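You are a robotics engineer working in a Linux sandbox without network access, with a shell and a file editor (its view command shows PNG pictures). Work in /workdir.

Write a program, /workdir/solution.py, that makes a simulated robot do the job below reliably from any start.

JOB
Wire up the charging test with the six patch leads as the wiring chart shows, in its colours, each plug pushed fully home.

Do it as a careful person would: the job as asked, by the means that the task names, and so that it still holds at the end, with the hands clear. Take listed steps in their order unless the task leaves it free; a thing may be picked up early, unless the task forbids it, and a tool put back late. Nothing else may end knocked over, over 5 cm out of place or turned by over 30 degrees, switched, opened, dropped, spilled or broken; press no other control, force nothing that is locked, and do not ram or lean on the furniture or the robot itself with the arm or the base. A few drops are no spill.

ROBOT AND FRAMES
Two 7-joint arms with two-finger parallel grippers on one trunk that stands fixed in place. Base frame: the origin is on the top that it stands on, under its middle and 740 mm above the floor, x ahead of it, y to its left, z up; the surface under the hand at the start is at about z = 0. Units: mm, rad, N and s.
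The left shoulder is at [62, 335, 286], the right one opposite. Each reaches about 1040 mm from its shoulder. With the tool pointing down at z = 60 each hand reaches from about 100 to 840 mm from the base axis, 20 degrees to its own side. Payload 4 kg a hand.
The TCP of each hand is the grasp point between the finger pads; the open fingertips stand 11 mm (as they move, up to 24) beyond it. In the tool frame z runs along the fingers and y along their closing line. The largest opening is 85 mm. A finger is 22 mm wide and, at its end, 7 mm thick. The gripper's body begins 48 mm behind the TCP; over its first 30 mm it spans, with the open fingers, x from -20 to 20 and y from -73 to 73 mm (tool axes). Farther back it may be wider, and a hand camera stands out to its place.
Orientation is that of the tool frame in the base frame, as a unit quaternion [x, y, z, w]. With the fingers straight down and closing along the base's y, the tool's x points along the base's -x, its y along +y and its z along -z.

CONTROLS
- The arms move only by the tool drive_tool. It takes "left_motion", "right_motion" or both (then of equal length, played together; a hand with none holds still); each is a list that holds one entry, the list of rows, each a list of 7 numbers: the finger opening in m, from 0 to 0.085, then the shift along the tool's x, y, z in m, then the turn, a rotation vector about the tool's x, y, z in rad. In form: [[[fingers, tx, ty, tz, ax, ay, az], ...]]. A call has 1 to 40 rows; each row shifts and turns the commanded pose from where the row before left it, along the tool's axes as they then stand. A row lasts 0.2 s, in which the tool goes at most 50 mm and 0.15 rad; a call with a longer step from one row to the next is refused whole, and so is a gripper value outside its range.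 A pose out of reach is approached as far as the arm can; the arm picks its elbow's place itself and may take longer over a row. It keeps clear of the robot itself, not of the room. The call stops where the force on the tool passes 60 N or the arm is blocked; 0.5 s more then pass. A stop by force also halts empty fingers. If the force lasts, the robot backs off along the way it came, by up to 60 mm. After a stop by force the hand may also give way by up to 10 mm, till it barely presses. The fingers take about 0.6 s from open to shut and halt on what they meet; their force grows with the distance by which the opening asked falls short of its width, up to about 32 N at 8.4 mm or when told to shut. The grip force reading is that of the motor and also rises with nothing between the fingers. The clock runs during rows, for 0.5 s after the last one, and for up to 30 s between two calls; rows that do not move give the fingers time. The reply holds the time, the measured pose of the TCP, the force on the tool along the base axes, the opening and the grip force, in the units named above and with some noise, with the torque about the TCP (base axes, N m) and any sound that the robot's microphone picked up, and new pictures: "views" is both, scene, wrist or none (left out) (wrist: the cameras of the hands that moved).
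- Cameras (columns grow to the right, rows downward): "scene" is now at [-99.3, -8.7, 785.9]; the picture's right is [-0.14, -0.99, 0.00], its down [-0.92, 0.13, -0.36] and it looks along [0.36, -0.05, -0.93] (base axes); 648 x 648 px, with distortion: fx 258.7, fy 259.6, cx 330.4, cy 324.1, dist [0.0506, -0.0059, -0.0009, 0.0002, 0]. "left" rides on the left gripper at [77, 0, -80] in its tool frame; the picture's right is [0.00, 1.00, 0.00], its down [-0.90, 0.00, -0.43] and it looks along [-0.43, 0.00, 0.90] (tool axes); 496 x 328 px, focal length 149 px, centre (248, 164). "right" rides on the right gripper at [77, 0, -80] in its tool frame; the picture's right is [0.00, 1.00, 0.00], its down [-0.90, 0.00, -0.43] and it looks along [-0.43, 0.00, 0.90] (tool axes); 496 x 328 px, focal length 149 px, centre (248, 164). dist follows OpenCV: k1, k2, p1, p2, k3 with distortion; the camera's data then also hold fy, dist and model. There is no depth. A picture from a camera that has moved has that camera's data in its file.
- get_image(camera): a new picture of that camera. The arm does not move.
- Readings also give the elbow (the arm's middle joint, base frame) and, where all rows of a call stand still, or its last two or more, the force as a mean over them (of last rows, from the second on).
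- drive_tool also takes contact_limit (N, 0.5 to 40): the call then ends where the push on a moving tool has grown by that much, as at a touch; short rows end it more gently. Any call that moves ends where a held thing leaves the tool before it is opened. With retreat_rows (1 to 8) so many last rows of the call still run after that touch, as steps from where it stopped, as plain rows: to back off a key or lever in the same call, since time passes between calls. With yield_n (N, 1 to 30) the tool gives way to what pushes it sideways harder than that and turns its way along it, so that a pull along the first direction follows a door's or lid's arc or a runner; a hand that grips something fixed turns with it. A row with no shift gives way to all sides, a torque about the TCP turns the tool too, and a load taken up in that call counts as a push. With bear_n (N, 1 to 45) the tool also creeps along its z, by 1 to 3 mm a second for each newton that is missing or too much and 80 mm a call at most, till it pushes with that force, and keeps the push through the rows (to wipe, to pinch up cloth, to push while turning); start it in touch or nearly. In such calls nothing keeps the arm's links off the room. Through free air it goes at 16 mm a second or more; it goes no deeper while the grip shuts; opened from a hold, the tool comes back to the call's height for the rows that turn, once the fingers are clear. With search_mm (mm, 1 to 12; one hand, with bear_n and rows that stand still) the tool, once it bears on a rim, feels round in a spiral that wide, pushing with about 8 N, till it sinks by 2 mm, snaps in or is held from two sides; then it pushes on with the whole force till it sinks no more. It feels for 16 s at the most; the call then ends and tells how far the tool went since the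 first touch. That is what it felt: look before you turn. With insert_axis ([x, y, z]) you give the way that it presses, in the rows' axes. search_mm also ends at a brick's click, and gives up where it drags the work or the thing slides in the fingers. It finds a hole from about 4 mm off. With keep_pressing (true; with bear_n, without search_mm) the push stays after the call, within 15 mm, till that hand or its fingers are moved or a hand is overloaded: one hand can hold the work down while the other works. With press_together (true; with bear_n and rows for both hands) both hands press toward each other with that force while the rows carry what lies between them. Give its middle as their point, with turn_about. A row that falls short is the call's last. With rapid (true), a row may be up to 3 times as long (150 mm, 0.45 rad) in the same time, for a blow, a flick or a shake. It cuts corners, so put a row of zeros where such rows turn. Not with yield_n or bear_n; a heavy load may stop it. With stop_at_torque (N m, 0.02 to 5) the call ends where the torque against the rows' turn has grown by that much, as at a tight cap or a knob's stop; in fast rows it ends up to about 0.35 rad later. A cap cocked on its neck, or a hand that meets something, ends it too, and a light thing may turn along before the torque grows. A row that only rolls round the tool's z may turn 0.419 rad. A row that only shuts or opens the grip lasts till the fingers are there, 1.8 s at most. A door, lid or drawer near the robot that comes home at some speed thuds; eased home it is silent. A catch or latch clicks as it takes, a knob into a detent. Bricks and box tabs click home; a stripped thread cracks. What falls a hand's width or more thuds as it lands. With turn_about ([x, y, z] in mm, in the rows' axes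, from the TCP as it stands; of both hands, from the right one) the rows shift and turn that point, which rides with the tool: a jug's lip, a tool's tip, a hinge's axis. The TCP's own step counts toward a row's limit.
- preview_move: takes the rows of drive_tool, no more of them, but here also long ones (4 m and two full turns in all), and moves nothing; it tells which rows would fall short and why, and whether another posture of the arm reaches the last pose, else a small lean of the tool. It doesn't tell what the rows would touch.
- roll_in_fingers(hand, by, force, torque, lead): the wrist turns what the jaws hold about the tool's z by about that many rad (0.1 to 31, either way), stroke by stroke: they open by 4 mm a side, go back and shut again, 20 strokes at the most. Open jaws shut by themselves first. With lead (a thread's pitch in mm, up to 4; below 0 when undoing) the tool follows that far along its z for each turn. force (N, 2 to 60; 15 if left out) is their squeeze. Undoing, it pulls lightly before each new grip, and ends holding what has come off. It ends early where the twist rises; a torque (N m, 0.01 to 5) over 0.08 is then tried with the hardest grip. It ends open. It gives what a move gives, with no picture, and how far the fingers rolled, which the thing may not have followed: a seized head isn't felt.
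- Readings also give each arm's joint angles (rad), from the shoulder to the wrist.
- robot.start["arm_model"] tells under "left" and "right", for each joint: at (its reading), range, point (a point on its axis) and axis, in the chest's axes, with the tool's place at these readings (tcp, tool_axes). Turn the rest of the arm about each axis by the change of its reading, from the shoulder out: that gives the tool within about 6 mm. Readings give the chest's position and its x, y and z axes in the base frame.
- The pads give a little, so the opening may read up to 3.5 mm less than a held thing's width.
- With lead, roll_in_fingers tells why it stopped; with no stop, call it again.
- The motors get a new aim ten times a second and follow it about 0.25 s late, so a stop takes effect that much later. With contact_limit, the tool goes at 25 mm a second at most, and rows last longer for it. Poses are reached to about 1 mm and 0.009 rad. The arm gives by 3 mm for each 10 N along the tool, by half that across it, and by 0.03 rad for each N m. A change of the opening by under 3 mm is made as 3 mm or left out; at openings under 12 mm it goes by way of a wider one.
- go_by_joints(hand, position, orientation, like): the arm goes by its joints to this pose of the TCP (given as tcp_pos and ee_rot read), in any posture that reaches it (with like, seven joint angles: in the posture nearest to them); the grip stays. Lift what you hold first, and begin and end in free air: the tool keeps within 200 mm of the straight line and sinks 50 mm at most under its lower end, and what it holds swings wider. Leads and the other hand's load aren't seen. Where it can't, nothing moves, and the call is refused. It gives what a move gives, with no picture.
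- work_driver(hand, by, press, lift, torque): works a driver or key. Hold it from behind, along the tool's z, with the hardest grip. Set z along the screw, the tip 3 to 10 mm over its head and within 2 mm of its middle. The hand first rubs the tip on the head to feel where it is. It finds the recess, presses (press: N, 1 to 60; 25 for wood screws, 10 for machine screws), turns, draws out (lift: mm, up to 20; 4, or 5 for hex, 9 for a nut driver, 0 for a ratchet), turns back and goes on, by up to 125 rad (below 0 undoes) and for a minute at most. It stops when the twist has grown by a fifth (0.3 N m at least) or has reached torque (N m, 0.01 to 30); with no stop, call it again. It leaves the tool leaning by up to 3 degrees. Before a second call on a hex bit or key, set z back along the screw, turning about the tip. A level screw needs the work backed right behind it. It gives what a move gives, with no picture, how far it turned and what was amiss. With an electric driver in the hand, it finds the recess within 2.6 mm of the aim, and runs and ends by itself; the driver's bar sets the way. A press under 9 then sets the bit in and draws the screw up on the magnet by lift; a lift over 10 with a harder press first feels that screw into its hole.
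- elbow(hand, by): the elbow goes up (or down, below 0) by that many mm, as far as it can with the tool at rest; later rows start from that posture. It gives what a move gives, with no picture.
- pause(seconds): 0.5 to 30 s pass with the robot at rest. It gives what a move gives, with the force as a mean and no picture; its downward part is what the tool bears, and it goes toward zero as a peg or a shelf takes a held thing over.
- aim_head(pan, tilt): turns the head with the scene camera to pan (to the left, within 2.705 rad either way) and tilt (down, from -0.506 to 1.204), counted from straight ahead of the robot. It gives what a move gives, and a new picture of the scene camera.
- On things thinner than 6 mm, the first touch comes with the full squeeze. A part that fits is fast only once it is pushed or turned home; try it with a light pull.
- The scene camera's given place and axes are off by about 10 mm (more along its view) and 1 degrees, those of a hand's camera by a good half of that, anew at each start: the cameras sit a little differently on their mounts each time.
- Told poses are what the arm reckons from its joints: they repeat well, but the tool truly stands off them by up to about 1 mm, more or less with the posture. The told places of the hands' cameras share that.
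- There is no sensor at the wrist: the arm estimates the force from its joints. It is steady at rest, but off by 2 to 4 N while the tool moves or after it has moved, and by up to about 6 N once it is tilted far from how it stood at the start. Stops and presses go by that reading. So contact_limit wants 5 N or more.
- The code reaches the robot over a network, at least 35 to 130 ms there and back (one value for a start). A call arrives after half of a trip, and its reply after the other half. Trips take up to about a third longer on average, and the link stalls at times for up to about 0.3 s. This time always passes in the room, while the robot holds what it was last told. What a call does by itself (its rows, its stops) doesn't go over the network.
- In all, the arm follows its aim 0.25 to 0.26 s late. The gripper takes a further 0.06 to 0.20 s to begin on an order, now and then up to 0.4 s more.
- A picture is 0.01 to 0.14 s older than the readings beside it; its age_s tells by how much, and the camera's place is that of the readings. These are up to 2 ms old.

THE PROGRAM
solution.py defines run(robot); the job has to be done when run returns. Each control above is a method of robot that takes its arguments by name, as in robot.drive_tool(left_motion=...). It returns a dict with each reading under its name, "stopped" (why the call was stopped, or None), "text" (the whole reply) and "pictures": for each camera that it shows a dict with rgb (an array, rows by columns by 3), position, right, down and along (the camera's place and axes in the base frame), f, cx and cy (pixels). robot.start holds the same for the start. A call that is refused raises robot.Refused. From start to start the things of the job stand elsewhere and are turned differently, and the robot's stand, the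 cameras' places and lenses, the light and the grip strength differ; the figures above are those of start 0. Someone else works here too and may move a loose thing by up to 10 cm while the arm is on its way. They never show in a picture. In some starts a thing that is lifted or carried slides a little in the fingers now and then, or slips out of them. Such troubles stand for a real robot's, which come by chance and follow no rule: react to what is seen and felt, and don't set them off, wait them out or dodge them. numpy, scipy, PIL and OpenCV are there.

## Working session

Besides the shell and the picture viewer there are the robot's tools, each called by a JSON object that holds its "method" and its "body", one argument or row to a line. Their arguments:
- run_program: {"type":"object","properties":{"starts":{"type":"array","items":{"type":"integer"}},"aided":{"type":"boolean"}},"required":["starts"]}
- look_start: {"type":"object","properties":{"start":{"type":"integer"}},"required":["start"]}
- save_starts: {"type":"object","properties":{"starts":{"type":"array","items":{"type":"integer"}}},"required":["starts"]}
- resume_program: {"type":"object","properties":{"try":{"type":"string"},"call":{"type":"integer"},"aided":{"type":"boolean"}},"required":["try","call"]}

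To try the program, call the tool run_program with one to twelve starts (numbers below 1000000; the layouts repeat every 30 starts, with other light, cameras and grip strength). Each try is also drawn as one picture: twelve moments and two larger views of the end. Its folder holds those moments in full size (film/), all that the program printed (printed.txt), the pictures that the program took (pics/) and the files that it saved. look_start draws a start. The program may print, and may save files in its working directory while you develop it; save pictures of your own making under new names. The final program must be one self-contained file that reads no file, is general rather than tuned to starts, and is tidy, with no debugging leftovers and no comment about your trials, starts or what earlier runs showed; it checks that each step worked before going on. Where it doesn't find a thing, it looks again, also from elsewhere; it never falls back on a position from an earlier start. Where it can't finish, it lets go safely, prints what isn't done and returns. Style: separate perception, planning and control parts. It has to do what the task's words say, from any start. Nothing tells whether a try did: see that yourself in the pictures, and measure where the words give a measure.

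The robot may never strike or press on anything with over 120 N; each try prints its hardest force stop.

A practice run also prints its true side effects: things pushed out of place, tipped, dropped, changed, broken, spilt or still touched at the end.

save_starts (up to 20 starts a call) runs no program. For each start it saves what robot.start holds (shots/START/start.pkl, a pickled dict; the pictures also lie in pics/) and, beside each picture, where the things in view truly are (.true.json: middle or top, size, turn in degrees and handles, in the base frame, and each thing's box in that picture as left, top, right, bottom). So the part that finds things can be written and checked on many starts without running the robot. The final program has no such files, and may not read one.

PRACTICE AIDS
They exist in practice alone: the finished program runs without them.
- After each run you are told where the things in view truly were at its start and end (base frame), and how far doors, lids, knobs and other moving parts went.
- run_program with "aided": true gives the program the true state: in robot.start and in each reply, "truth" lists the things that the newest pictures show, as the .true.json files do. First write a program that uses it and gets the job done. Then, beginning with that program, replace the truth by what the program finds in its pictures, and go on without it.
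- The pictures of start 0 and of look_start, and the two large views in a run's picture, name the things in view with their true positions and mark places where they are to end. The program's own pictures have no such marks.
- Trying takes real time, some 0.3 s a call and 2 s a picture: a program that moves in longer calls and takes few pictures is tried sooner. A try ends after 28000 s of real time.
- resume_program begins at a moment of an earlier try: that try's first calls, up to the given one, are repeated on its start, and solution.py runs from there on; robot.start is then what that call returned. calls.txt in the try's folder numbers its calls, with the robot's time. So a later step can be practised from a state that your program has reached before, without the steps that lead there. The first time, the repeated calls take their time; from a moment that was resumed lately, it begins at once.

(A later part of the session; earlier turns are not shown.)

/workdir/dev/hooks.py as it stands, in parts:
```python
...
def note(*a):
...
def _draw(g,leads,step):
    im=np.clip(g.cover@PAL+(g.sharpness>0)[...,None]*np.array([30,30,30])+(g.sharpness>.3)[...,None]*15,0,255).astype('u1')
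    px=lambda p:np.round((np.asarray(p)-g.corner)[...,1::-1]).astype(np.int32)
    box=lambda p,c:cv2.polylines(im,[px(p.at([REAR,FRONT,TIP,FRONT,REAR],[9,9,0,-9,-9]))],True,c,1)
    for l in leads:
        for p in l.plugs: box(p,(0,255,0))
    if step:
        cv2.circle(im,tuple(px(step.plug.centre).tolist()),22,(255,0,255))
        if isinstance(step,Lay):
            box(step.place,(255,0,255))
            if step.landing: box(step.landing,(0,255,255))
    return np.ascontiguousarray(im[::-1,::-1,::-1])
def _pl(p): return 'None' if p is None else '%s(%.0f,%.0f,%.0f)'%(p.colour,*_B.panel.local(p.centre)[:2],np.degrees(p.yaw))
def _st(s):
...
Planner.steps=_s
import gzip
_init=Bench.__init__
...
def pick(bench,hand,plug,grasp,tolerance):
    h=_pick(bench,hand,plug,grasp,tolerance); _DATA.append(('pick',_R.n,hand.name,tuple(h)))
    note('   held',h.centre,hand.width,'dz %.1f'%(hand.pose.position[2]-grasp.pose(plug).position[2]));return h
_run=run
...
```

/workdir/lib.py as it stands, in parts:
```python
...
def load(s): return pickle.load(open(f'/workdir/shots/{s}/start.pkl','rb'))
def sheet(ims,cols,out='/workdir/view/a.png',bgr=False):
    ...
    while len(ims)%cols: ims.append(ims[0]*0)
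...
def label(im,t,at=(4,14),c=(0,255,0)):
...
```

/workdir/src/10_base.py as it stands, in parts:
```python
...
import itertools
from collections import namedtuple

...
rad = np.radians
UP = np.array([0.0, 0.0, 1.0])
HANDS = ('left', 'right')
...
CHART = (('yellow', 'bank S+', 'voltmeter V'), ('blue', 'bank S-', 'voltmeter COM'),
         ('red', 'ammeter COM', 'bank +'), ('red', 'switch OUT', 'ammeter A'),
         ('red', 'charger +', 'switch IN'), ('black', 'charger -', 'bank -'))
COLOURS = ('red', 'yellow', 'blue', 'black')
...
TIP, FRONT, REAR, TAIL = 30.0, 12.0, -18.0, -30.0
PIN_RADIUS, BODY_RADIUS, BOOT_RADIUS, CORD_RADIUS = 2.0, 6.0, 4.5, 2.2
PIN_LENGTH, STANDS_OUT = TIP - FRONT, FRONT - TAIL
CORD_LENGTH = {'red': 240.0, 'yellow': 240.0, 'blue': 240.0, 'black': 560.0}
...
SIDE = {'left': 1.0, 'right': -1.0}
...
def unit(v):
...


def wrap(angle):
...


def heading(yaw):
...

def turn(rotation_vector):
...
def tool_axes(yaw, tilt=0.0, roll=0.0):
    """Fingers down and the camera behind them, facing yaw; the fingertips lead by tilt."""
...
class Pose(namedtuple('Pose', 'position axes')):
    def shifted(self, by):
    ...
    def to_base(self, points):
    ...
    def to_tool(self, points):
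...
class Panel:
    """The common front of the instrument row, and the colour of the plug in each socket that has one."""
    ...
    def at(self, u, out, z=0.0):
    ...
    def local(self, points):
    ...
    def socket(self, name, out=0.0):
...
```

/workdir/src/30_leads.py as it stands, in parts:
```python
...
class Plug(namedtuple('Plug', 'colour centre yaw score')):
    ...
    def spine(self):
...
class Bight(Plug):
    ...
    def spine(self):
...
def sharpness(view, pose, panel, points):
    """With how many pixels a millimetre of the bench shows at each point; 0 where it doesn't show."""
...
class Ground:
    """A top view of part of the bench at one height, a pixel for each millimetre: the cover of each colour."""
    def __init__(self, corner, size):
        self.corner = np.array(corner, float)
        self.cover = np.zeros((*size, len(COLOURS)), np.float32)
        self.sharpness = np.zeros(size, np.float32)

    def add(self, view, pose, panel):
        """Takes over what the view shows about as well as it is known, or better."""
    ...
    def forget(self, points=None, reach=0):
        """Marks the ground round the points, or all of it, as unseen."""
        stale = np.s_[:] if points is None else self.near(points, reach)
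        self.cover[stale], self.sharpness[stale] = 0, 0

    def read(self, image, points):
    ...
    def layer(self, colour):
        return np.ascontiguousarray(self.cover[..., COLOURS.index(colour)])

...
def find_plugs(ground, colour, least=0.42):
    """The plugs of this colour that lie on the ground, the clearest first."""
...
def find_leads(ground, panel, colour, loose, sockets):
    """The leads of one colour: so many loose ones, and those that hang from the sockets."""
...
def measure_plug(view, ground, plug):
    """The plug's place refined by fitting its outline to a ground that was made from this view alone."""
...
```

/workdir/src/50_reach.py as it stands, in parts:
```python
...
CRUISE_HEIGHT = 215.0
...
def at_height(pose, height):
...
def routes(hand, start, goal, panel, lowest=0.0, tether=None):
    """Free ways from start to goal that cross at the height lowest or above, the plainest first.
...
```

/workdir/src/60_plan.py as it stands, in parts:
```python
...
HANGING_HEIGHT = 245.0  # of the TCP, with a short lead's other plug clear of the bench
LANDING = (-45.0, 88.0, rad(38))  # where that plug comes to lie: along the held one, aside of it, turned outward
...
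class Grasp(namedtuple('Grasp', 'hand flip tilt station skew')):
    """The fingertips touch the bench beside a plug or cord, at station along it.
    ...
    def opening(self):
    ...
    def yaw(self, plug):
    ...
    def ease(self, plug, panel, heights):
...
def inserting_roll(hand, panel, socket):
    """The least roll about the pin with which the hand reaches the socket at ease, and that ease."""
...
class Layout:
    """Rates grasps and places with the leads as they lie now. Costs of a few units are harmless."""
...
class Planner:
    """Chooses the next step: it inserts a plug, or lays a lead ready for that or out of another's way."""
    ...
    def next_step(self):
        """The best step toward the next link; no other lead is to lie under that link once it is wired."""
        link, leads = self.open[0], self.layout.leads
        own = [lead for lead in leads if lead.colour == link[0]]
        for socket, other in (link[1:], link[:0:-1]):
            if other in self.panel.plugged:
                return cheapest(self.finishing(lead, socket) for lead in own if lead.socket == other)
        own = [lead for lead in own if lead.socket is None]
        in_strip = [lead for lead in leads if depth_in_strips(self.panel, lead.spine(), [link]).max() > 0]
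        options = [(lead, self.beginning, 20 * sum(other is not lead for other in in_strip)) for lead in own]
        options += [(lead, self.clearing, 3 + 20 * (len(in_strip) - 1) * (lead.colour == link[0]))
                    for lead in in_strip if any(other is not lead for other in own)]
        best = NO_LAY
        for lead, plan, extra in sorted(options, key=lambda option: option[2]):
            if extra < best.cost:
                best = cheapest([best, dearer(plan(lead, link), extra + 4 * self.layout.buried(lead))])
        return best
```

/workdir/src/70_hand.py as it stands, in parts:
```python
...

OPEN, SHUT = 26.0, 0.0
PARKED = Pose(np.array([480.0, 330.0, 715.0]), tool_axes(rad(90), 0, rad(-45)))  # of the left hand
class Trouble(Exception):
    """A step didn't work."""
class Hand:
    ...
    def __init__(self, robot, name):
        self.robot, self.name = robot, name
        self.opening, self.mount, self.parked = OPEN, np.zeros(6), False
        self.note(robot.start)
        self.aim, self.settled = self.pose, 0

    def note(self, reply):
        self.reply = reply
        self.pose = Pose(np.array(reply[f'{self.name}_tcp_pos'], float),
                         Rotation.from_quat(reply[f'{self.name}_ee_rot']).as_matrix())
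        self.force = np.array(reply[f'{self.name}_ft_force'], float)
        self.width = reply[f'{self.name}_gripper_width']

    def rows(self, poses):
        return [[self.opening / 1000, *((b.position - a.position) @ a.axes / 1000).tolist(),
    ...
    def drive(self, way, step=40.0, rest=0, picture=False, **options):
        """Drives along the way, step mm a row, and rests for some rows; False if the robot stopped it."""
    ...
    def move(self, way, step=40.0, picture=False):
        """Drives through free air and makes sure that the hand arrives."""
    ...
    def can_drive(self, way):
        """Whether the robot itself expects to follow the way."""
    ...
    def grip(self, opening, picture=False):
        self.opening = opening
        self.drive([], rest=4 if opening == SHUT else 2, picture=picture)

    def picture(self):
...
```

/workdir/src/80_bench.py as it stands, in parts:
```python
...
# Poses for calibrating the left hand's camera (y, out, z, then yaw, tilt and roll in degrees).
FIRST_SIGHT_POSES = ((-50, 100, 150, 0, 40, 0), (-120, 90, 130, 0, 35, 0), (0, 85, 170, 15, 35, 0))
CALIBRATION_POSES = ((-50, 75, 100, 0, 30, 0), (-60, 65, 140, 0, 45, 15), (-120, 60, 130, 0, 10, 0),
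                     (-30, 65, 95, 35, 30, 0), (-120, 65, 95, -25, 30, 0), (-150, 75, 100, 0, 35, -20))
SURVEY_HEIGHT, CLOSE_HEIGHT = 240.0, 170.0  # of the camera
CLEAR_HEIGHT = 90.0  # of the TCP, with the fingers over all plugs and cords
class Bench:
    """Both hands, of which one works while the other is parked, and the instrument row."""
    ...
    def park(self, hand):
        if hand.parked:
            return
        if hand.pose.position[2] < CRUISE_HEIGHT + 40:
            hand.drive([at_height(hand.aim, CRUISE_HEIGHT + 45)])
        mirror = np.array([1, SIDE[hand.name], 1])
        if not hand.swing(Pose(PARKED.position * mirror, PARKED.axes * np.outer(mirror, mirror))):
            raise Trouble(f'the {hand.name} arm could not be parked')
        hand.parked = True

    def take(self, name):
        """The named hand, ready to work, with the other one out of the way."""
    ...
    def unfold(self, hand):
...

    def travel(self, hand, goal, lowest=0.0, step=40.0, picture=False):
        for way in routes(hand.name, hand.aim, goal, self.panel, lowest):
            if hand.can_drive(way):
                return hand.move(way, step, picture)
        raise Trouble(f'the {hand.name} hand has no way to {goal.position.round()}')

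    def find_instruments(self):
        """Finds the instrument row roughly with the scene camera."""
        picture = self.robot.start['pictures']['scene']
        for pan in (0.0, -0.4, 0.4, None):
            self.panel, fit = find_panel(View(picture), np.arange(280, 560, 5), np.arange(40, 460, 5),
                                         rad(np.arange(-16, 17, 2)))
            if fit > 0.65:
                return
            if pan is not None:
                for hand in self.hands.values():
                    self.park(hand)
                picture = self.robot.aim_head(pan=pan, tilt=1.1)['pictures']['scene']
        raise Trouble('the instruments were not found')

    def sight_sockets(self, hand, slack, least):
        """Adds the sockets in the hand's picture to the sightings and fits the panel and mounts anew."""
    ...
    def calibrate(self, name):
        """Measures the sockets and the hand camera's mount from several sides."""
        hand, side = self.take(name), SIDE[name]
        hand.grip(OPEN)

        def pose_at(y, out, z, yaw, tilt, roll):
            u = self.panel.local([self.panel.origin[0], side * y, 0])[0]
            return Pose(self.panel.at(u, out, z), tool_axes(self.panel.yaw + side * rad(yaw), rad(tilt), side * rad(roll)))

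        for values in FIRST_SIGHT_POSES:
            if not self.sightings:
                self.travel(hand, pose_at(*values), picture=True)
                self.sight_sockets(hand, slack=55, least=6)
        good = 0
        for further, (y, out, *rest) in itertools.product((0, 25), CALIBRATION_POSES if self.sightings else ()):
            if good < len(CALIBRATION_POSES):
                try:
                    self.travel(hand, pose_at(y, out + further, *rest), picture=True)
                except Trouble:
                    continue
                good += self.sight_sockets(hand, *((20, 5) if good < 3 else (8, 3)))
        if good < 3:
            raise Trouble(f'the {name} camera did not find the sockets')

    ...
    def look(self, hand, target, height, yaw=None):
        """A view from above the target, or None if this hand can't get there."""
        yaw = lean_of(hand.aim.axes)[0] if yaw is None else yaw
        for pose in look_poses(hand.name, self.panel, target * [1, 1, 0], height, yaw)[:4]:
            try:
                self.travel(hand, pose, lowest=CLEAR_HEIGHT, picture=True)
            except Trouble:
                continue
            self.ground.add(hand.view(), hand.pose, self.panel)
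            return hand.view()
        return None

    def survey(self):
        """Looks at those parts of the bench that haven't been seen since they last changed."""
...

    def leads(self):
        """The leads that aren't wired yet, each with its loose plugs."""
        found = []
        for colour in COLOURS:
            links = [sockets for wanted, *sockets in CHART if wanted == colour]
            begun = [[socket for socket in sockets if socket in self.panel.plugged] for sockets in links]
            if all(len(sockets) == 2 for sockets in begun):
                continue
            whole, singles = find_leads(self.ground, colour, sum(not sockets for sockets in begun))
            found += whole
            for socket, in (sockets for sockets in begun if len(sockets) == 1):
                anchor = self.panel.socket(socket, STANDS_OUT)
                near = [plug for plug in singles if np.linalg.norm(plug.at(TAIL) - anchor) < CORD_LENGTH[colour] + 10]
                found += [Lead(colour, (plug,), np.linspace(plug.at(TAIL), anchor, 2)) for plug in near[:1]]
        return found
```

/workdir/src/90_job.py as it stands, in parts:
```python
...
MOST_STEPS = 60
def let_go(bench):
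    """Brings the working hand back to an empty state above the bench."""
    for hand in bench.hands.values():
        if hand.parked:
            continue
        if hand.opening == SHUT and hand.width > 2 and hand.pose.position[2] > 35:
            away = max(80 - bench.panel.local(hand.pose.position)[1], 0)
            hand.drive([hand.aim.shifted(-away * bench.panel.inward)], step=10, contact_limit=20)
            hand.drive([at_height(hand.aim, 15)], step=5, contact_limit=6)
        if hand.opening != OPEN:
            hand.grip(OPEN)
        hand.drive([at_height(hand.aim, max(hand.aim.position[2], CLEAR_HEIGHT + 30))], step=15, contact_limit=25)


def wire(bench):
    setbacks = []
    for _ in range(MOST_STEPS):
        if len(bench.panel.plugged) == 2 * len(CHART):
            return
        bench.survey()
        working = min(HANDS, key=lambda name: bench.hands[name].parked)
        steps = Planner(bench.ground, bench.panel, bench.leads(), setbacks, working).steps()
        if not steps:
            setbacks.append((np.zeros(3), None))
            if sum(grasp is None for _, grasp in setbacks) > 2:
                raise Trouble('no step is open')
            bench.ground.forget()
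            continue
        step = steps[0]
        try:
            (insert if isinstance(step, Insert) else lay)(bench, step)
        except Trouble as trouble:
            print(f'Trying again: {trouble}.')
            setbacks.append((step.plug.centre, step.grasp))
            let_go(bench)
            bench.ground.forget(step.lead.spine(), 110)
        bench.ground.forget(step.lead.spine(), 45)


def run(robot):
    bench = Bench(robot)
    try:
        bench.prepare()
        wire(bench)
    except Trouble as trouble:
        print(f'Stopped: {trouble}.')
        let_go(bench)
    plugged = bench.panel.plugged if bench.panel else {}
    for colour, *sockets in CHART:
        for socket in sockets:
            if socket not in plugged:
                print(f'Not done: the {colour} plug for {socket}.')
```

```bash
cd /workdir && cat > ed.py <<'E'
def sub(f,a,b,cnt=1):
    f='/workdir/src/'+f if '/' not in f else f
    s=open(f).read(); assert a in s,(f,a); open(f,'w').write(s.replace(a,b,cnt))
def between(f,a,b,new):
    f='/workdir/src/'+f if '/' not in f else f
    s=open(f).read(); i=s.index(a); j=s.index(b,i+1) if b else len(s); open(f,'w').write(s[:i]+new+s[j:])
E
python3 - <<'E'
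from ed import *
sub('60_plan.py','''        options += [(lead, self.clearing, 3 + 20 * (len(in_strip) - 1) * (lead.colour == link[0]))
''','''        options += [(lead, self.clearing, 3 + 5 * ([other.colour for other in in_strip].count(link[0]) == 1 and lead.colour == link[0]))
''')
f='70_hand.py'
sub(f,"OPEN, SHUT = 26.0, 0.0","OPEN, AJAR, SHUT = 26.0, 19.0, 0.0")
sub(f,"        self.opening, self.mount, self.parked = OPEN, np.zeros(6), False\n","        self.opening, self.mount, self.parked, self.sounds = OPEN, np.zeros(6), False, ''\n")
sub(f,"        self.width = reply[f'{self.name}_gripper_width']\n","        self.width = reply[f'{self.name}_gripper_width']\n        self.sounds += f' {reply.get(\"heard\") or \"\"}'.rstrip()\n")
sub(f,'''        self.opening = opening
        self.drive([], rest=4 if opening == SHUT else 2, picture=picture)
''','''        if opening != self.opening:
            self.opening = opening
            self.drive([], rest=4 if opening == SHUT else 2, picture=picture)
''')
sub(f,"self.opening, self.mount, self.parked, self.sounds = OPEN,","self.opening, self.mount, self.parked, self.sounds = 85.0,")
f='80_bench.py'
sub(f,"FIRST_SIGHT_POSES = ((-50, 100, 150, 0, 40, 0), (-120, 90, 130, 0, 35, 0), (0, 85, 170, 15, 35, 0))",
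      "FIRST_SIGHT_POSES = ((-50, 100, 150, 0, 40, 0), (-70, 95, 135, 0, 25, 0), (-130, 90, 130, 0, 30, 0), (0, 85, 170, 15, 25, 0))")
between(f,"    def travel(","    def find_instruments(",'''    def travel(self, hand, goal, lowest=0.0, step=40.0, picture=False, tether=None):
        for way in itertools.islice(routes(hand.name, hand.aim, goal, self.panel, lowest, tether), 8):
            if hand.can_drive(way):
                return hand.move(way, step, picture)
        raise Trouble(f'the {hand.name} hand has no way to {goal.position.round()}')

    def visit(self, hand, pose):
        """Takes the empty hand to a pose for a picture; False if it can't get there."""
        try:
            if ease(hand.name, pose, self.panel) > 0:
                self.travel(hand, pose, lowest=CLEAR_HEIGHT, picture=True)
                return True
        except Trouble:
            pass
        return False

''')
between(f,"        for values in FIRST_SIGHT_POSES:","        if good < 3:",'''        for values in FIRST_SIGHT_POSES:
            if not self.sightings and self.visit(hand, pose_at(*values)):
                self.sight_sockets(hand, slack=55, least=6)
        good = 0
        for further, (y, out, *rest) in itertools.product((0, 25, -12), CALIBRATION_POSES if self.sightings else ()):
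            if good < len(CALIBRATION_POSES) and self.visit(hand, pose_at(y, out + further, *rest)):
                good += self.sight_sockets(hand, *((20, 5) if good < 3 else (8, 3)))
''')
between(f,"            try:\n                self.travel(hand, pose, lowest=CLEAR_HEIGHT, picture=True)\n            except","        return None",'''            if self.visit(hand, pose):
                self.ground.add(hand.view(), hand.pose, self.panel)
                return hand.view()
''')
between(f,"    def leads(self):",None,'''    def leads(self):
        """The leads that aren't wired yet, and whether all their loose plugs were found."""
        found = []
        for colour in COLOURS:
            plugged = [[socket for socket in sockets if socket in self.panel.plugged] for wanted, *sockets in CHART if wanted == colour]
            if any(len(sockets) < 2 for sockets in plugged):
                found += find_leads(self.ground, self.panel, colour, plugged.count([]), [sockets[0] for sockets in plugged if len(sockets) == 1])
        return found, sum(len(lead.plugs) for lead in found) + len(self.panel.plugged) == 2 * len(CHART)
''')
sub(f,'''        hand, side = self.take(name), SIDE[name]
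        hand.grip(OPEN)
''','''        hand, side = self.take(name), SIDE[name]
''')
sub(f,'''        if hand.parked:
            self.unfold(hand)
        return hand
''','''        if hand.parked:
            self.unfold(hand)
        hand.grip(OPEN)
        return hand
''')
sub(f,'''            hand.drive([at_height(hand.aim, CRUISE_HEIGHT + 45)])
''','''            hand.drive([at_height(hand.aim, CRUISE_HEIGHT + 45)])
''')
E
cat > src/85_act.py <<'E'


# ======================================================================================================
# Control: handling a lead
# ======================================================================================================

# Where the socket is felt for, in this order (sideways, upward). A plug tips more easily than it shifts.
PROBES = ((0, 0), (0, 1.8), (0, -1.8), (1.6, 0.8), (-1.6, 0.8), (0, 3.6), (1.6, -1), (-1.6, -1), (0, -3.6),
          (1.4, 2.8), (-1.4, 2.8), (0, 5.4), (1.4, -2.8), (-1.4, -2.8))
# The leans (pitch, swing) with which a pin that jams is tried.
LEANS = rad([(0, 0), (4, 0), (-4, 0), (8, 0), (0, 3), (0, -3)])


class Held(namedtuple('Held', 'centre axis')):
    """A plug in the fingers, in the tool's frame."""

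    def tip(self):
        return self.centre + TIP * self.axis


def find_again(bench, hand, handle, yaw):
    """The plug, or the place on a cord, as a close look shows it now."""
    view = bench.look(hand, handle.centre, CLOSE_HEIGHT, yaw)
    if view is None:
        raise Trouble(f'the {handle.colour} lead cannot be looked at')
    ground = Ground([*(handle.centre[:2] - 90), BODY_RADIUS], (180, 180))
    ground.add(view, hand.pose, bench.panel)
    if isinstance(handle, Bight):
        across = np.arange(-8, 9)
        cover = ground.read(ground.layer(handle.colour), handle.at(*np.meshgrid(np.arange(-6, 7, 2), across))).mean(1)
        if cover.max() > 0.25:
            return handle._replace(centre=handle.at(0, across[cover.argmax()]))
    else:
        for seen in find_plugs(ground, handle.colour):
            if np.linalg.norm(seen.centre - handle.centre) < 9 and abs(wrap(seen.yaw - handle.yaw)) < 0.35:
                return measure_plug(view, ground, seen)
    raise Trouble(f'the {handle.colour} lead is no longer where it was')


def touch_down(hand, pose):
    """Lowers the hand gently onto the bench near the pose; how far above the pose it stopped."""
    for _ in range(2):
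        hand.drive([pose.shifted(-4 * UP)], step=1.0, contact_limit=6)
        if hand.pose.position[2] < pose.position[2] + 1.2:
            break
        hand.drive([hand.aim.shifted(2 * UP)])
    return hand.pose.position[2] - pose.position[2]


def check_hold(hand, handle):
    if not handle.READS[0] < hand.width < handle.READS[1]:
        raise Trouble(f'the {hand.name} hand does not hold the {handle.colour} lead (opening {hand.width} mm)')


def pick(bench, hand, handle, grasp, tolerance):
    """Takes a plug or cord from the bench; the fingers may come to rest on something tolerance high."""
    handle = find_again(bench, hand, handle, grasp.yaw(handle))
    pose = grasp.pose(handle)
    hand.grip(grasp.opening())
    bench.travel(hand, pose.shifted(45 * UP))
    hand.move([pose.shifted(16 * UP)], step=15)
    if touch_down(hand, pose) > tolerance:
        raise Trouble(f'something lies in the way of the fingers at the {handle.colour} lead')
    hand.grip(SHUT, picture=True)
    check_hold(hand, handle)
    resting = at_height(hand.pose, max(hand.pose.position[2] - 1, pose.position[2]))
    return Held(resting.to_tool(handle.centre) * [1, 0, 1], heading(handle.yaw) @ pose.axes)


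def tether_of(panel, lead):
    """The socket that the lead hangs from, and how far from it the hand can take its other plug."""
    return (panel.socket(lead.socket, STANDS_OUT), CORD_LENGTH[lead.colour] - 10) if lead.socket else None


def carry(bench, hand, step, goal, lowest):
    bench.travel(hand, goal, lowest, step=25, tether=tether_of(bench.panel, step.lead))
    check_hold(hand, step.handle)


def set_down(hand, pose):
    """Lays what the hand holds on the bench from just above the pose and draws the hand up."""
    hand.move([pose.shifted(8 * UP)], step=12)
    touch_down(hand, pose)
    hand.drive([hand.aim.shifted(UP)])
    hand.grip(OPEN)
    hand.move([hand.aim.shifted(45 * UP)], step=20)


def lay(bench, step):
    """Moves a plug or a part of a cord to its place; with a landing, the whole lead goes there through the air."""
    hand, ground = bench.take(step.grasp.hand), bench.ground
    pick(bench, hand, step.handle, step.grasp, tolerance=2 if isinstance(step.handle, Bight) else 5)
    pose = step.grasp._replace(skew=0.0).pose(step.place)
    ground.forget(step.place.centre, 70)
    if step.landing:
        ground.forget(step.landing.at([0, -100]), 80)
        hand.move([at_height(hand.aim, HANGING_HEIGHT)], step=18)
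        over = at_height(pose.shifted(26 * unit(step.landing.at(-LANDING[0]) - step.place.centre)), HANGING_HEIGHT)
        carry(bench, hand, step, over, HANGING_HEIGHT)
        hand.drive([], rest=8, picture=True)
        hand.move([at_height(over, 150), pose.shifted(50 * UP)], step=12)
    else:
        ground.forget(np.linspace(step.handle.centre, step.place.centre, 12), 90)
        low = isinstance(step.handle, Bight) and step.lead.colour != 'black'
        carry(bench, hand, step, pose.shifted(30 * UP), 0 if low else CLEAR_HEIGHT)
    set_down(hand, pose)


class Insertion:
    """Brings a held plug into a socket by feel."""

    def __init__(self, hand, panel, socket, held):
        self.hand, self.panel, self.held = hand, panel, held
        self.mouth = panel.socket(socket)
        self.roll = inserting_roll(hand.name, panel, socket)[0]

    def pose(self, depth, offset=(0, 0), pitch=0.0, swing=0.0):
        """The hand's pose with the pin's tip so deep in the socket, offset sideways and upward, and pitched up."""
        tilt = np.arctan2(self.held.axis[2], -self.held.axis[0])
        axes = turn(swing * UP + pitch * self.panel.along) @ tool_axes(self.panel.yaw, tilt, self.roll)
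        tip = self.mouth + depth * self.panel.inward + offset[0] * self.panel.along + offset[1] * UP
        return Pose(tip - axes @ self.held.tip(), axes)

    def tip(self):
        """The tip's depth and its offset by the hand's readings."""
        away = self.hand.pose.to_base(self.held.tip()) - self.mouth
        return away @ self.panel.inward, np.array([away @ self.panel.along, away[2]])

    def feel_length(self):
        """Touches the panel beside the socket to learn how far the pin truly stands out of the fingers."""
        self.hand.move([self.pose(-12, (5.5, 0))], step=12, picture=True)
        self.hand.drive([self.pose(14, (5.5, 0))], step=1.0, contact_limit=6)
        depth = self.tip()[0]
        note('   face', depth)
        if not -7 < depth < 4:
            raise Trouble('the plug has shifted in the fingers, or something lies before the socket')
        self.held = self.held._replace(centre=self.held.centre - depth / (self.held.axis @ (self.panel.inward @ self.hand.pose.axes)) * self.held.axis)
        self.hand.drive([self.pose(-4, (5.5, 0))], step=4)

    def probe(self, offset, pitch):
        """Lines the tip up and advances it lightly; True if it has gone into the socket."""
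        self.hand.move([self.pose(-3.5, offset, pitch)], step=4)
        for depth, least in ((3, 1.2), (6.5, 3)):
            self.hand.drive([self.pose(depth, offset, pitch)], step=1.5, rest=1)
            note('   probe', np.round(offset, 1), depth, *self.tip(), self.hand.force)
            if self.tip()[0] < least:
                self.hand.drive([self.pose(-3.5, offset, pitch)], step=4)
                return False
        return True

    def push(self, force):
        """Pushes up to this force, giving way sideways; True if the plug is home then."""
        heard = len(self.hand.sounds)
        self.hand.drive([self.hand.aim.shifted(58 * self.panel.inward)], step=1.0, contact_limit=force, yield_n=2)
        note('   push', force, *self.tip(), self.hand.sounds[heard:], self.hand.width)
        return 'snap' in self.hand.sounds[heard:]

    def seat(self, pitch):
        """Pushes a pin that has entered all the way home; False if it jams."""
        offset = self.tip()[1]
        for more_pitch, swing in LEANS:
            self.hand.drive([self.pose(min(self.tip()[0], 5), offset, pitch + more_pitch, swing)], step=2)
            for force in (18, 28, 42):
                if self.push(force):
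                    return True
                if not 10 < self.tip()[0] < PIN_LENGTH + 3:
                    break
            if self.tip()[0] > PIN_LENGTH - 2:
                break
        return False

    def back_out(self):
        self.hand.drive([self.hand.pose.shifted(-(self.tip()[0] + 30) * self.panel.inward)], step=3)

    def run(self):
        try:
            self.feel_length()
            for offset in PROBES:
                pitch = np.sign(offset[1]) * max(abs(offset[1]) - 1, 0) / 22
                if self.probe(offset, pitch):
                    if self.seat(pitch):
                        return
                    raise Trouble('the plug did not go home')
            raise Trouble('the pin did not find the socket')
        except Trouble:
            self.back_out()
            raise


def leave_plug(hand):
    hand.grip(AJAR)
    hand.move([hand.aim.shifted(-45 * hand.aim.axes[:, 2])], step=12)


def insert(bench, step):
    """Takes a plug from the bench and pushes it home in its socket, or else lays it back."""
    hand, panel = bench.take(step.grasp.hand), bench.panel
    held = pick(bench, hand, step.handle, step.grasp, tolerance=2)
    bench.ground.forget(np.linspace(step.handle.at(TAIL), panel.socket(step.socket, 90), 12), 100)
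    insertion = Insertion(hand, panel, step.socket, held)
    try:
        carry(bench, hand, step, insertion.pose(-45).shifted(20 * UP), CLEAR_HEIGHT)
        insertion.run()
    except Trouble:
        check_hold(hand, step.handle)
        carry(bench, hand, step, step.grasp.pose(step.handle).shifted(30 * UP), CLEAR_HEIGHT)
        set_down(hand, step.grasp.pose(step.handle))
        raise
    panel.plugged[step.socket] = step.handle.colour
    leave_plug(hand)
E
python3 - <<'E'
from ed import *
f='90_job.py'
between(f,"def wire(bench):","def run(robot):",'''def next_step(bench, setbacks, lays):
    """Looks over the bench, anew if something is missing, and plans the next step."""
    for last_try in (False, False, True):
        bench.survey()
        leads, complete = bench.leads()
        working = min(HANDS, key=lambda name: bench.hands[name].parked)
        if complete or bench.ground.fresh or last_try:
            step = Planner(Layout(bench.ground, bench.panel, leads, setbacks, working), lays).next_step()
            if step.cost < np.inf:
                return step
        bench.ground.forget()
    raise Trouble('there is no way to go on')


def wire(bench):
    setbacks, lays = [], Counter()
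    for _ in range(MOST_STEPS):
        if len(bench.panel.plugged) == 2 * len(CHART):
            return
        step = next_step(bench, setbacks, lays)
        try:
            if isinstance(step, Insert):
                insert(bench, step)
                lays.clear()
            else:
                lays[step.lead.colour] += 1
                lay(bench, step)
        except Trouble as trouble:
            print(f'Trying again: {trouble}.')
            setbacks.append((step.handle.centre, step.grasp))
            let_go(bench)
            bench.ground.forget(step.lead.spine(), 110)
        bench.ground.forget(step.lead.spine(), 45)


''')
sub(f,"        if hand.opening != OPEN:\n            hand.grip(OPEN)\n","        hand.grip(max(hand.opening, OPEN))\n")
sub('10_base.py',"import namedtuple","import Counter, namedtuple")
f='30_leads.py'
sub(f,"        self.sharpness = np.zeros(size, np.float32)\n","        self.sharpness = np.zeros(size, np.float32)\n        self.fresh = True  # nothing was moved since all of it was last unseen\n")
sub(f,"        self.cover[stale], self.sharpness[stale] = 0, 0\n","        self.cover[stale], self.sharpness[stale], self.fresh = 0, 0, points is None\n")
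f='/workdir/dev/hooks.py'
between(f,"    if step:","    return np.ascont",'''        cv2.polylines(im,[px(l.cord[::2])+[0,4]],False,(0,160,0),1)
    if step.handle:
        cv2.circle(im,tuple(px(step.handle.centre).tolist()),22,(255,0,255))
        if isinstance(step,Lay):
            box(step.place,(255,0,255))
            if step.landing: box(step.landing,(0,255,255))
''')
between(f,"def _pl(p)","import gzip",'''def _pl(p,panel): return '' if p is None else '%s%s(%.0f,%.0f,%.0f)'%(p.colour,'~'*isinstance(p,Bight),*panel.local(p.centre)[:2],np.degrees(p.yaw))
def _st(s,panel):
    if s.handle is None: return 'NONE'
    g=s.grasp;return '%s %.1f %s %s/%d/%.0f/%.0f -> %s'%(type(s).__name__,s.cost,_pl(s.handle,panel),g.hand,g.flip,np.degrees(g.tilt),np.degrees(g.skew),s.socket if isinstance(s,Insert) else _pl(s.place,panel)+' '+_pl(s.landing,panel))
_steps=Planner.next_step
def _s(self):
    t=time.time();r=_steps(self);_N[0]+=1;L=self.layout
    note('PLAN',_N[0],'%.1fs'%(time.time()-t),sum(len(l.plugs) for l in L.leads)+len(self.panel.plugged),_st(r,self.panel))
    cv2.imwrite('map%02d.png'%_N[0],_draw(L.ground,L.leads,r))
    pickle.dump((L.ground.corner,(L.ground.cover*255).astype('u1'),(L.ground.sharpness*200).clip(0,255).astype('u1'),self.panel.values,dict(self.panel.plugged),[(c,tuple(g) if g else None) for c,g in L.setbacks],L.working_hand,dict(self.lays)),gzip.open('plan%02d.pkl.gz'%_N[0],'wb',1))
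    return r
Planner.next_step=_s
''')
sub(f,"note('   held',h.centre,hand.width,'dz %.1f'%(hand.pose.position[2]-grasp.pose(plug).position[2]))","note('   held',hand.width,'dz %.1f'%(hand.pose.position[2]-grasp.pose(plug).position[2]))")
E
cat > replan.py <<'E'
from lib import *
import gzip
exec(open('/workdir/dev/hooks.py').read().split('_steps=Planner')[0])
def restore(d,n):
    x=pickle.load(gzip.open(f'/workdir/runs/{d}/plan%02d.pkl.gz'%n))
    g=Ground(x[0],x[2].shape); g.cover=x[1].astype('f4')/255; g.sharpness=x[2].astype('f4')/200
    b=Bench.__new__(Bench); b.ground=g; b.panel=Panel(*x[3]); b.panel.plugged=x[4]
    return b,[(c,Grasp(*t)) for c,t in x[5] if t and len(t)==5],x[6],Counter(x[7] if len(x)>7 else {})
if __name__=='__main__':
    ims=[]
    for a in sys.argv[1:]:
        d,n=a.split(':'); b,sb,w,lays=restore(d,int(n)); t=time.time(); leads,ok=b.leads(); t1=time.time()
        s=Planner(Layout(b.ground,b.panel,leads,sb,w),lays).next_step()
        print(a,ok,'%.1f+%.1fs'%(t1-t,time.time()-t1),_st(s,b.panel))
        ims.append(label(_draw(b.ground,leads,s)[50:480,90:1000],a))
    sheet([cv2.resize(i,None,fx=.85,fy=.85,interpolation=cv2.INTER_AREA) for i in ims],2,bgr=True)
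E
bash build.sh; python3 replan.py 015_start0:1 015_start0:8 015_start0:10 015_start17:1 015_start17:5 015_start17:11
```

```text
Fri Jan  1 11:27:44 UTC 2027
015_start0:1 True 0.7+0.5s Lay 3.5 red(345,100,82) left/0/12/0 -> red(267,95,0) red(355,140,-38)
015_start0:8 True 0.7+0.1s Lay 4.7 red(335,62,-64) left/0/24/35 -> red(376,75,0) 
015_start0:10 True 0.6+0.2s Lay 11.3 blue~(466,83,176) left/1/12/0 -> blue~(370,198,176) 
015_start17:1 True 0.8+0.5s Lay 6.4 yellow(463,65,92) left/1/-36/-35 -> yellow(464,75,-0) yellow(552,120,-38)
015_start17:5 True 0.8+0.7s Lay 7.6 yellow(463,65,92) left/1/-36/-35 -> yellow(464,75,-0) yellow(552,120,-38)
015_start17:11 True 0.6+0.1s Insert 6.1 red(75,143,80) left/0/22/0 -> ammeter A
```

```bash
cd /workdir && wc -l src/*.py dev/*.py && cat src/10_base.py src/20_panel.py
```

```text
  128 src/10_base.py
  153 src/20_panel.py
  334 src/30_leads.py
  155 src/50_reach.py
  357 src/60_plan.py
  107 src/70_hand.py
  156 src/80_bench.py
  210 src/85_act.py
   69 src/90_job.py
   11 dev/e1.py
   12 dev/expbase.py
   50 dev/hooks.py
   20 dev/log.py
   16 dev/survey.py
 1778 total
"""Wires up the charging test with six patch leads.

Lengths are in mm and angles in rad, in the robot's base frame. Places on the bench are also given
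in the frame of the instrument row: u along it from the charger's minus socket, out from its front
toward the robot, z up from the bench.
"""
import itertools
from collections import Counter, namedtuple

import cv2
import numpy as np
from scipy.optimize import least_squares
from scipy.spatial import cKDTree
from scipy.spatial.transform import Rotation

rad = np.radians
UP = np.array([0.0, 0.0, 1.0])
HANDS = ('left', 'right')

# ======================================================================================================
# The job and its things
# ======================================================================================================

SOCKETS = {'charger -': 0, 'charger +': 44, 'switch IN': 134, 'switch OUT': 174,
           'ammeter A': 238, 'ammeter COM': 267, 'ammeter V': 296,
           'bank +': 356, 'bank -': 392, 'bank S-': 428, 'bank S+': 464,
           'voltmeter A': 524, 'voltmeter COM': 553, 'voltmeter V': 582}
SOCKET_U = np.array(list(SOCKETS.values()), float)
SOCKET_HEIGHT = 50.0
# The wiring chart in the order of work: from right to left, and the long lead on top of the others.
CHART = (('yellow', 'bank S+', 'voltmeter V'), ('blue', 'bank S-', 'voltmeter COM'),
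         ('red', 'ammeter COM', 'bank +'), ('red', 'switch OUT', 'ammeter A'),
         ('red', 'charger +', 'switch IN'), ('black', 'charger -', 'bank -'))
COLOURS = ('red', 'yellow', 'blue', 'black')
INSTRUMENTS = {'charger': (-40, 90, 122), 'switch': (112, 198, 118), 'ammeter': (223, 311, 162),
               'bank': (336, 484, 110), 'voltmeter': (509, 597, 162)}  # from u, to u, height
WALL_U = 860.0

# A plug along its own axis, from its middle: the pin's tip, the body's two ends, the boot's end.
TIP, FRONT, REAR, TAIL = 30.0, 12.0, -18.0, -30.0
PIN_RADIUS, BODY_RADIUS, BOOT_RADIUS, CORD_RADIUS = 2.0, 6.0, 4.5, 2.2
PIN_LENGTH, STANDS_OUT = TIP - FRONT, FRONT - TAIL
CORD_LENGTH = {'red': 240.0, 'yellow': 240.0, 'blue': 240.0, 'black': 560.0}

# The robot. The right arm is the mirror image of the left one.
SIDE = {'left': 1.0, 'right': -1.0}
SHOULDER = np.array([60.0, 330.0, 285.7])
UPPER_ARM, FOREARM, WRIST_TO_TCP = 420.8, 314.4, 309.5
ARM_RADIUS, MAST_RADIUS, MAST_FOOT_RADIUS, MAST_FOOT_HEIGHT = 48.0, 25.0, 70.0, 145.0
CAMERA_IN_TOOL = np.array([77.0, 0.0, -80.0])

# ======================================================================================================
# Geometry
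# ======================================================================================================


def unit(v):
    v = np.asarray(v, float)
    return v / np.maximum(np.linalg.norm(v, axis=-1, keepdims=True), 1e-9)


def wrap(angle):
    return (angle + np.pi) % (2 * np.pi) - np.pi


def heading(yaw):
    return np.array([np.cos(yaw), np.sin(yaw), 0.0])


def turn(rotation_vector):
    return cv2.Rodrigues(np.asarray(rotation_vector, float))[0]


def turn_between(axes, other):
    """The rotation vector, in the first axes, that turns them into the other ones."""
    return Rotation.from_matrix(axes.T @ other).as_rotvec()


def tool_axes(yaw, tilt=0.0, roll=0.0):
    """Fingers down and the camera behind them, facing yaw; the fingertips lead by tilt."""
    c, s = np.cos(tilt), np.sin(tilt)
    return turn([0, 0, yaw]) @ turn([roll, 0, 0]) @ np.array([[-c, 0, s], [0, 1, 0], [-s, 0, -c]])


def lean_of(axes):
    """The yaw, tilt and roll from which tool_axes makes these axes."""
    side = axes[:, 1]
    yaw, roll = np.arctan2(-side[0], side[1]), np.arcsin(np.clip(side[2], -1, 1))
    ahead = heading(yaw)
    return yaw, np.arctan2(ahead @ axes[:, 2], -ahead @ axes[:, 0]), roll


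def grid(origin, across, down, columns, rows):
    return origin + np.arange(columns)[None, :, None] * across + np.arange(rows)[:, None, None] * down


class Pose(namedtuple('Pose', 'position axes')):
    def shifted(self, by):
        return Pose(self.position + by, self.axes)

    def to_base(self, points):
        return self.position + np.asarray(points, float) @ self.axes.T

    def to_tool(self, points):
        return (np.asarray(points, float) - self.position) @ self.axes


class Panel:
    """The common front of the instrument row, and the colour of the plug in each socket that has one."""

    def __init__(self, x, y, yaw):
        self.values, self.yaw = np.array([x, y, yaw]), yaw
        self.origin = np.array([x, y, 0.0])
        self.inward, self.along = heading(yaw), heading(yaw - np.pi / 2)
        self.sockets = self.at(SOCKET_U, 0, SOCKET_HEIGHT)
        self.plugged = {}

    def at(self, u, out, z=0.0):
        u, out, z = (np.asarray(v, float)[..., None] for v in (u, out, z))
        return self.origin + u * self.along - out * self.inward + z * UP

    def local(self, points):
        offset = np.asarray(points, float) - self.origin
        return offset @ self.along, -offset @ self.inward, offset[..., 2]

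    def socket(self, name, out=0.0):
        return self.at(SOCKETS[name], out, SOCKET_HEIGHT)


# ======================================================================================================
# Perception: cameras and the instrument row
# ======================================================================================================


class View:
    """A picture and its camera, corrected by the mount's error (shift and turn in the camera's axes)."""

    def __init__(self, picture, mount=np.zeros(6)):
        self.rgb = picture['rgb']
        self.focal = np.array([picture['f'], picture.get('fy', picture['f'])])
        self.centre = np.array([picture['cx'], picture['cy']]) - 0.5
        self.distortion = picture.get('dist')
        told = np.stack([picture['right'], picture['down'], picture['along']], 1)
        self.position = picture['position'] + told @ mount[:3]
        self.axes = told @ turn(mount[3:])

    def project(self, points):
        seen = (np.asarray(points, float) - self.position) @ self.axes
        xy = seen[..., :2] / np.maximum(seen[..., 2:], 1e-3)
        if self.distortion is not None:
            k1, k2, p1, p2, k3 = self.distortion
            x, y = np.clip(xy[..., 0], -2, 2), np.clip(xy[..., 1], -2, 2)
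            r2 = x * x + y * y
            gain = 1 + r2 * (k1 + r2 * (k2 + r2 * k3))
            xy = np.stack([x * gain + 2 * p1 * x * y + p2 * (r2 + 2 * x * x),
                           y * gain + p1 * (r2 + 2 * y * y) + 2 * p2 * x * y], -1)
        return np.clip(xy * self.focal + self.centre, -5000, 5000)

    def cast(self, points, origin, normal):
        """Where the lines of sight through the points meet a plane."""
        rays = np.asarray(points, float) - self.position
        return self.position + rays * ((origin - self.position) @ normal / (rays @ normal))[..., None]

    def sample(self, points, image=None, smoothing=cv2.INTER_LINEAR):
        """The picture, or an image of its size, at a two-dimensional array of points."""
        pixels = self.project(points).astype(np.float32)
        return cv2.remap(self.rgb if image is None else image, pixels[..., 0], pixels[..., 1], smoothing)


def instrument_marks():
    """Places (u, out, z) with the colour that they must show (+1) or must not show (-1)."""
    marks = []
    for name, colour in (('ammeter', 0), ('voltmeter', 1), ('bank', 2)):
        first, last, height = INSTRUMENTS[name]
        for u in np.linspace(first + 6, last - 6, 6):
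            marks += [(u, -6, height, colour, 1), (u, -22, height, colour, 1), (u, 12, 0, colour, -1)]
            if name == 'bank':
                marks += [(u, 0, 10, colour, 1), (u, 0, 25, colour, 1)]
            else:
                marks += [(u, -60, height, colour, -1), (u, 0, height - 45, colour, -0.3)]
        marks += [(u, -6, height, colour, -1) for u in (first - 8, last + 8)]
    return np.array(marks)


def instrument_colours(rgb, bench):
    """How much each pixel looks like the ammeter, the voltmeter and the bank, from 0 to 1."""
    red, green, blue = np.moveaxis(np.log((rgb + 8.0) / (bench + 8.0)), -1, 0)
    warm, pale = red - green, blue - green
    return np.dstack([np.clip(-pale / 0.3 - 1, 0, 1) * np.clip(2.5 - warm / 0.16, 0, 1),
                      np.clip(warm / 0.16 - 1.8, 0, 1) * np.clip(1 - pale / 0.1, 0, 1),
                      np.clip((blue - red) / 0.4 - 1.2, 0, 1)]).astype(np.float32)


def find_panel(view, xs, ys, yaws):
    """The best of the given poses of the instrument row by its colours, and how well it fits (up to 1)."""
    floor = grid(np.array([160.0, -250, 0]), np.array([10.0, 0, 0]), np.array([0, 10.0, 0]), 20, 50)
    shown = view.sample(floor).reshape(-1, 3)
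    colours = instrument_colours(view.rgb, np.median(shown[shown.any(1)], 0))
    marks = instrument_marks()
    shifts = np.array([(x, y, 0) for x in xs for y in ys], float)
    best = (-np.inf, None)
    for yaw in yaws:
        points = shifts[:, None] + Panel(0, 0, yaw).at(*marks[:, :3].T)
        scores = view.sample(points, colours)[:, np.arange(len(marks)), marks[:, 3].astype(int)] @ marks[:, 4]
        if scores.max() > best[0]:
            best = (scores.max(), Panel(*shifts[scores > scores.max() - 0.5].mean(0)[:2], yaw))
    return best[1], best[0] / (marks[:, 4] > 0).sum()


def ring_score(image, per_mm):
    """The share of the colour variation within 10 mm of each pixel that is the same all round it."""
    reach = int(10 * per_mm)
    radius = np.hypot(*np.mgrid[-reach:reach + 1, -reach:reach + 1]) / per_mm
    image = image.astype(np.float32)
    disc = (radius < 10).astype(np.float32)
    mean = cv2.filter2D(image, -1, disc / disc.sum())
    spread = (cv2.filter2D(image * image, -1, disc / disc.sum()) - mean * mean).sum(2)
    explained = 0
    for inner in range(10):
        ring = ((radius >= inner) & (radius < inner + 1)).astype(np.float32)
        ring_mean = cv2.filter2D(image, -1, ring / ring.sum())
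        explained = explained + ring.sum() / disc.sum() * ((ring_mean - mean) ** 2).sum(2)
    return explained / (spread + 100)


def peak_offset(before, peak, after):
    return 0.5 * (before - after) / min(before - 2 * peak + after, -1e-9)


def find_rings(view, panel, slack):
    """The middles of all socket rings that show within slack of the row of sockets."""
    per_mm, margin = 2, slack + 12
    points = grid(panel.at(-margin, 0, SOCKET_HEIGHT + margin), panel.along / per_mm, -UP / per_mm,
                  int((SOCKET_U[-1] + 2 * margin) * per_mm), int(2 * margin * per_mm))
    score = ring_score(view.sample(points, smoothing=cv2.INTER_CUBIC), per_mm)
    peaks = (score == cv2.dilate(score, np.ones((21, 21)))) & (score > 0.68)
    peaks[[0, -1]] = peaks[:, [0, -1]] = False
    return np.array([points[row, column] + panel.along * peak_offset(*score[row, column - 1:column + 2]) / per_mm
                     - UP * peak_offset(*score[row - 1:row + 2, column]) / per_mm
                     for row, column in zip(*np.nonzero(peaks))]).reshape(-1, 3)


def find_sockets(view, panel, slack):
    """The pixel of each socket (by its number) that shows, where the row may be off by up to slack."""
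    rings = find_rings(view, panel, slack)
    foot = panel.at(panel.local(view.position)[0], 0)
    tolerance = 2.0 if slack > 10 else 2.5
    best, found = 0, {}
    for depth, swing in itertools.product(np.arange(-slack, slack + 1, 2.5), np.linspace(-1, 1, 7) * slack / 700):
        moved = Panel(*(foot + depth * panel.inward + turn(swing * UP) @ (panel.origin - foot))[:2], panel.yaw + swing)
        offsets = view.cast(rings, moved.origin, moved.inward)[:, None] - moved.sockets
        shifts = offsets[(np.linalg.norm(offsets, axis=2) < slack) & (np.abs(offsets[..., 2]) < 16)]
        agreement = np.maximum(1 - (np.linalg.norm(offsets - shifts[:, None, None], axis=3) / tolerance) ** 2, 0)
        scores = agreement.sum((1, 2))
        if len(scores) and scores.max() > best:
            best = scores.max()
            found = {int(socket): view.project(rings[ring]) for ring, socket in np.argwhere(agreement[scores.argmax()])}
    return found


def adjust(panel, sightings):
    """Fits the panel and both hand cameras' mounts to sightings (hand, picture, found sockets).

    Returns the panel, the mounts and the typical misfit in pixels.
    """
    def pixel_errors(values):
        sockets = Panel(*values[:3]).sockets
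        mounts = dict(zip(HANDS, values[3:15].reshape(2, 6)))
        errors = []
        for (hand, picture, found), slip in zip(sightings, values[15:].reshape(-1, 6)):
            view = View(picture, mounts[hand] + slip * [0.3, 0.3, 0.3, 0.0007, 0.0007, 0.0007])
            errors.append((view.project(sockets[list(found)]) - list(found.values())).ravel())
        return np.concatenate(errors)

    def misfit(values):
        mounts = values[3:15].reshape(2, 6) / [5, 5, 7, 0.01, 0.01, 0.01]
        return np.concatenate([pixel_errors(values) / 0.15, mounts.ravel(), values[15:]])

    fit = least_squares(misfit, np.r_[panel.values, np.zeros(12 + 6 * len(sightings))], loss='soft_l1', x_scale='jac')
    return Panel(*fit.x[:3]), dict(zip(HANDS, fit.x[3:15].reshape(2, 6))), np.median(np.abs(pixel_errors(fit.x)))
```

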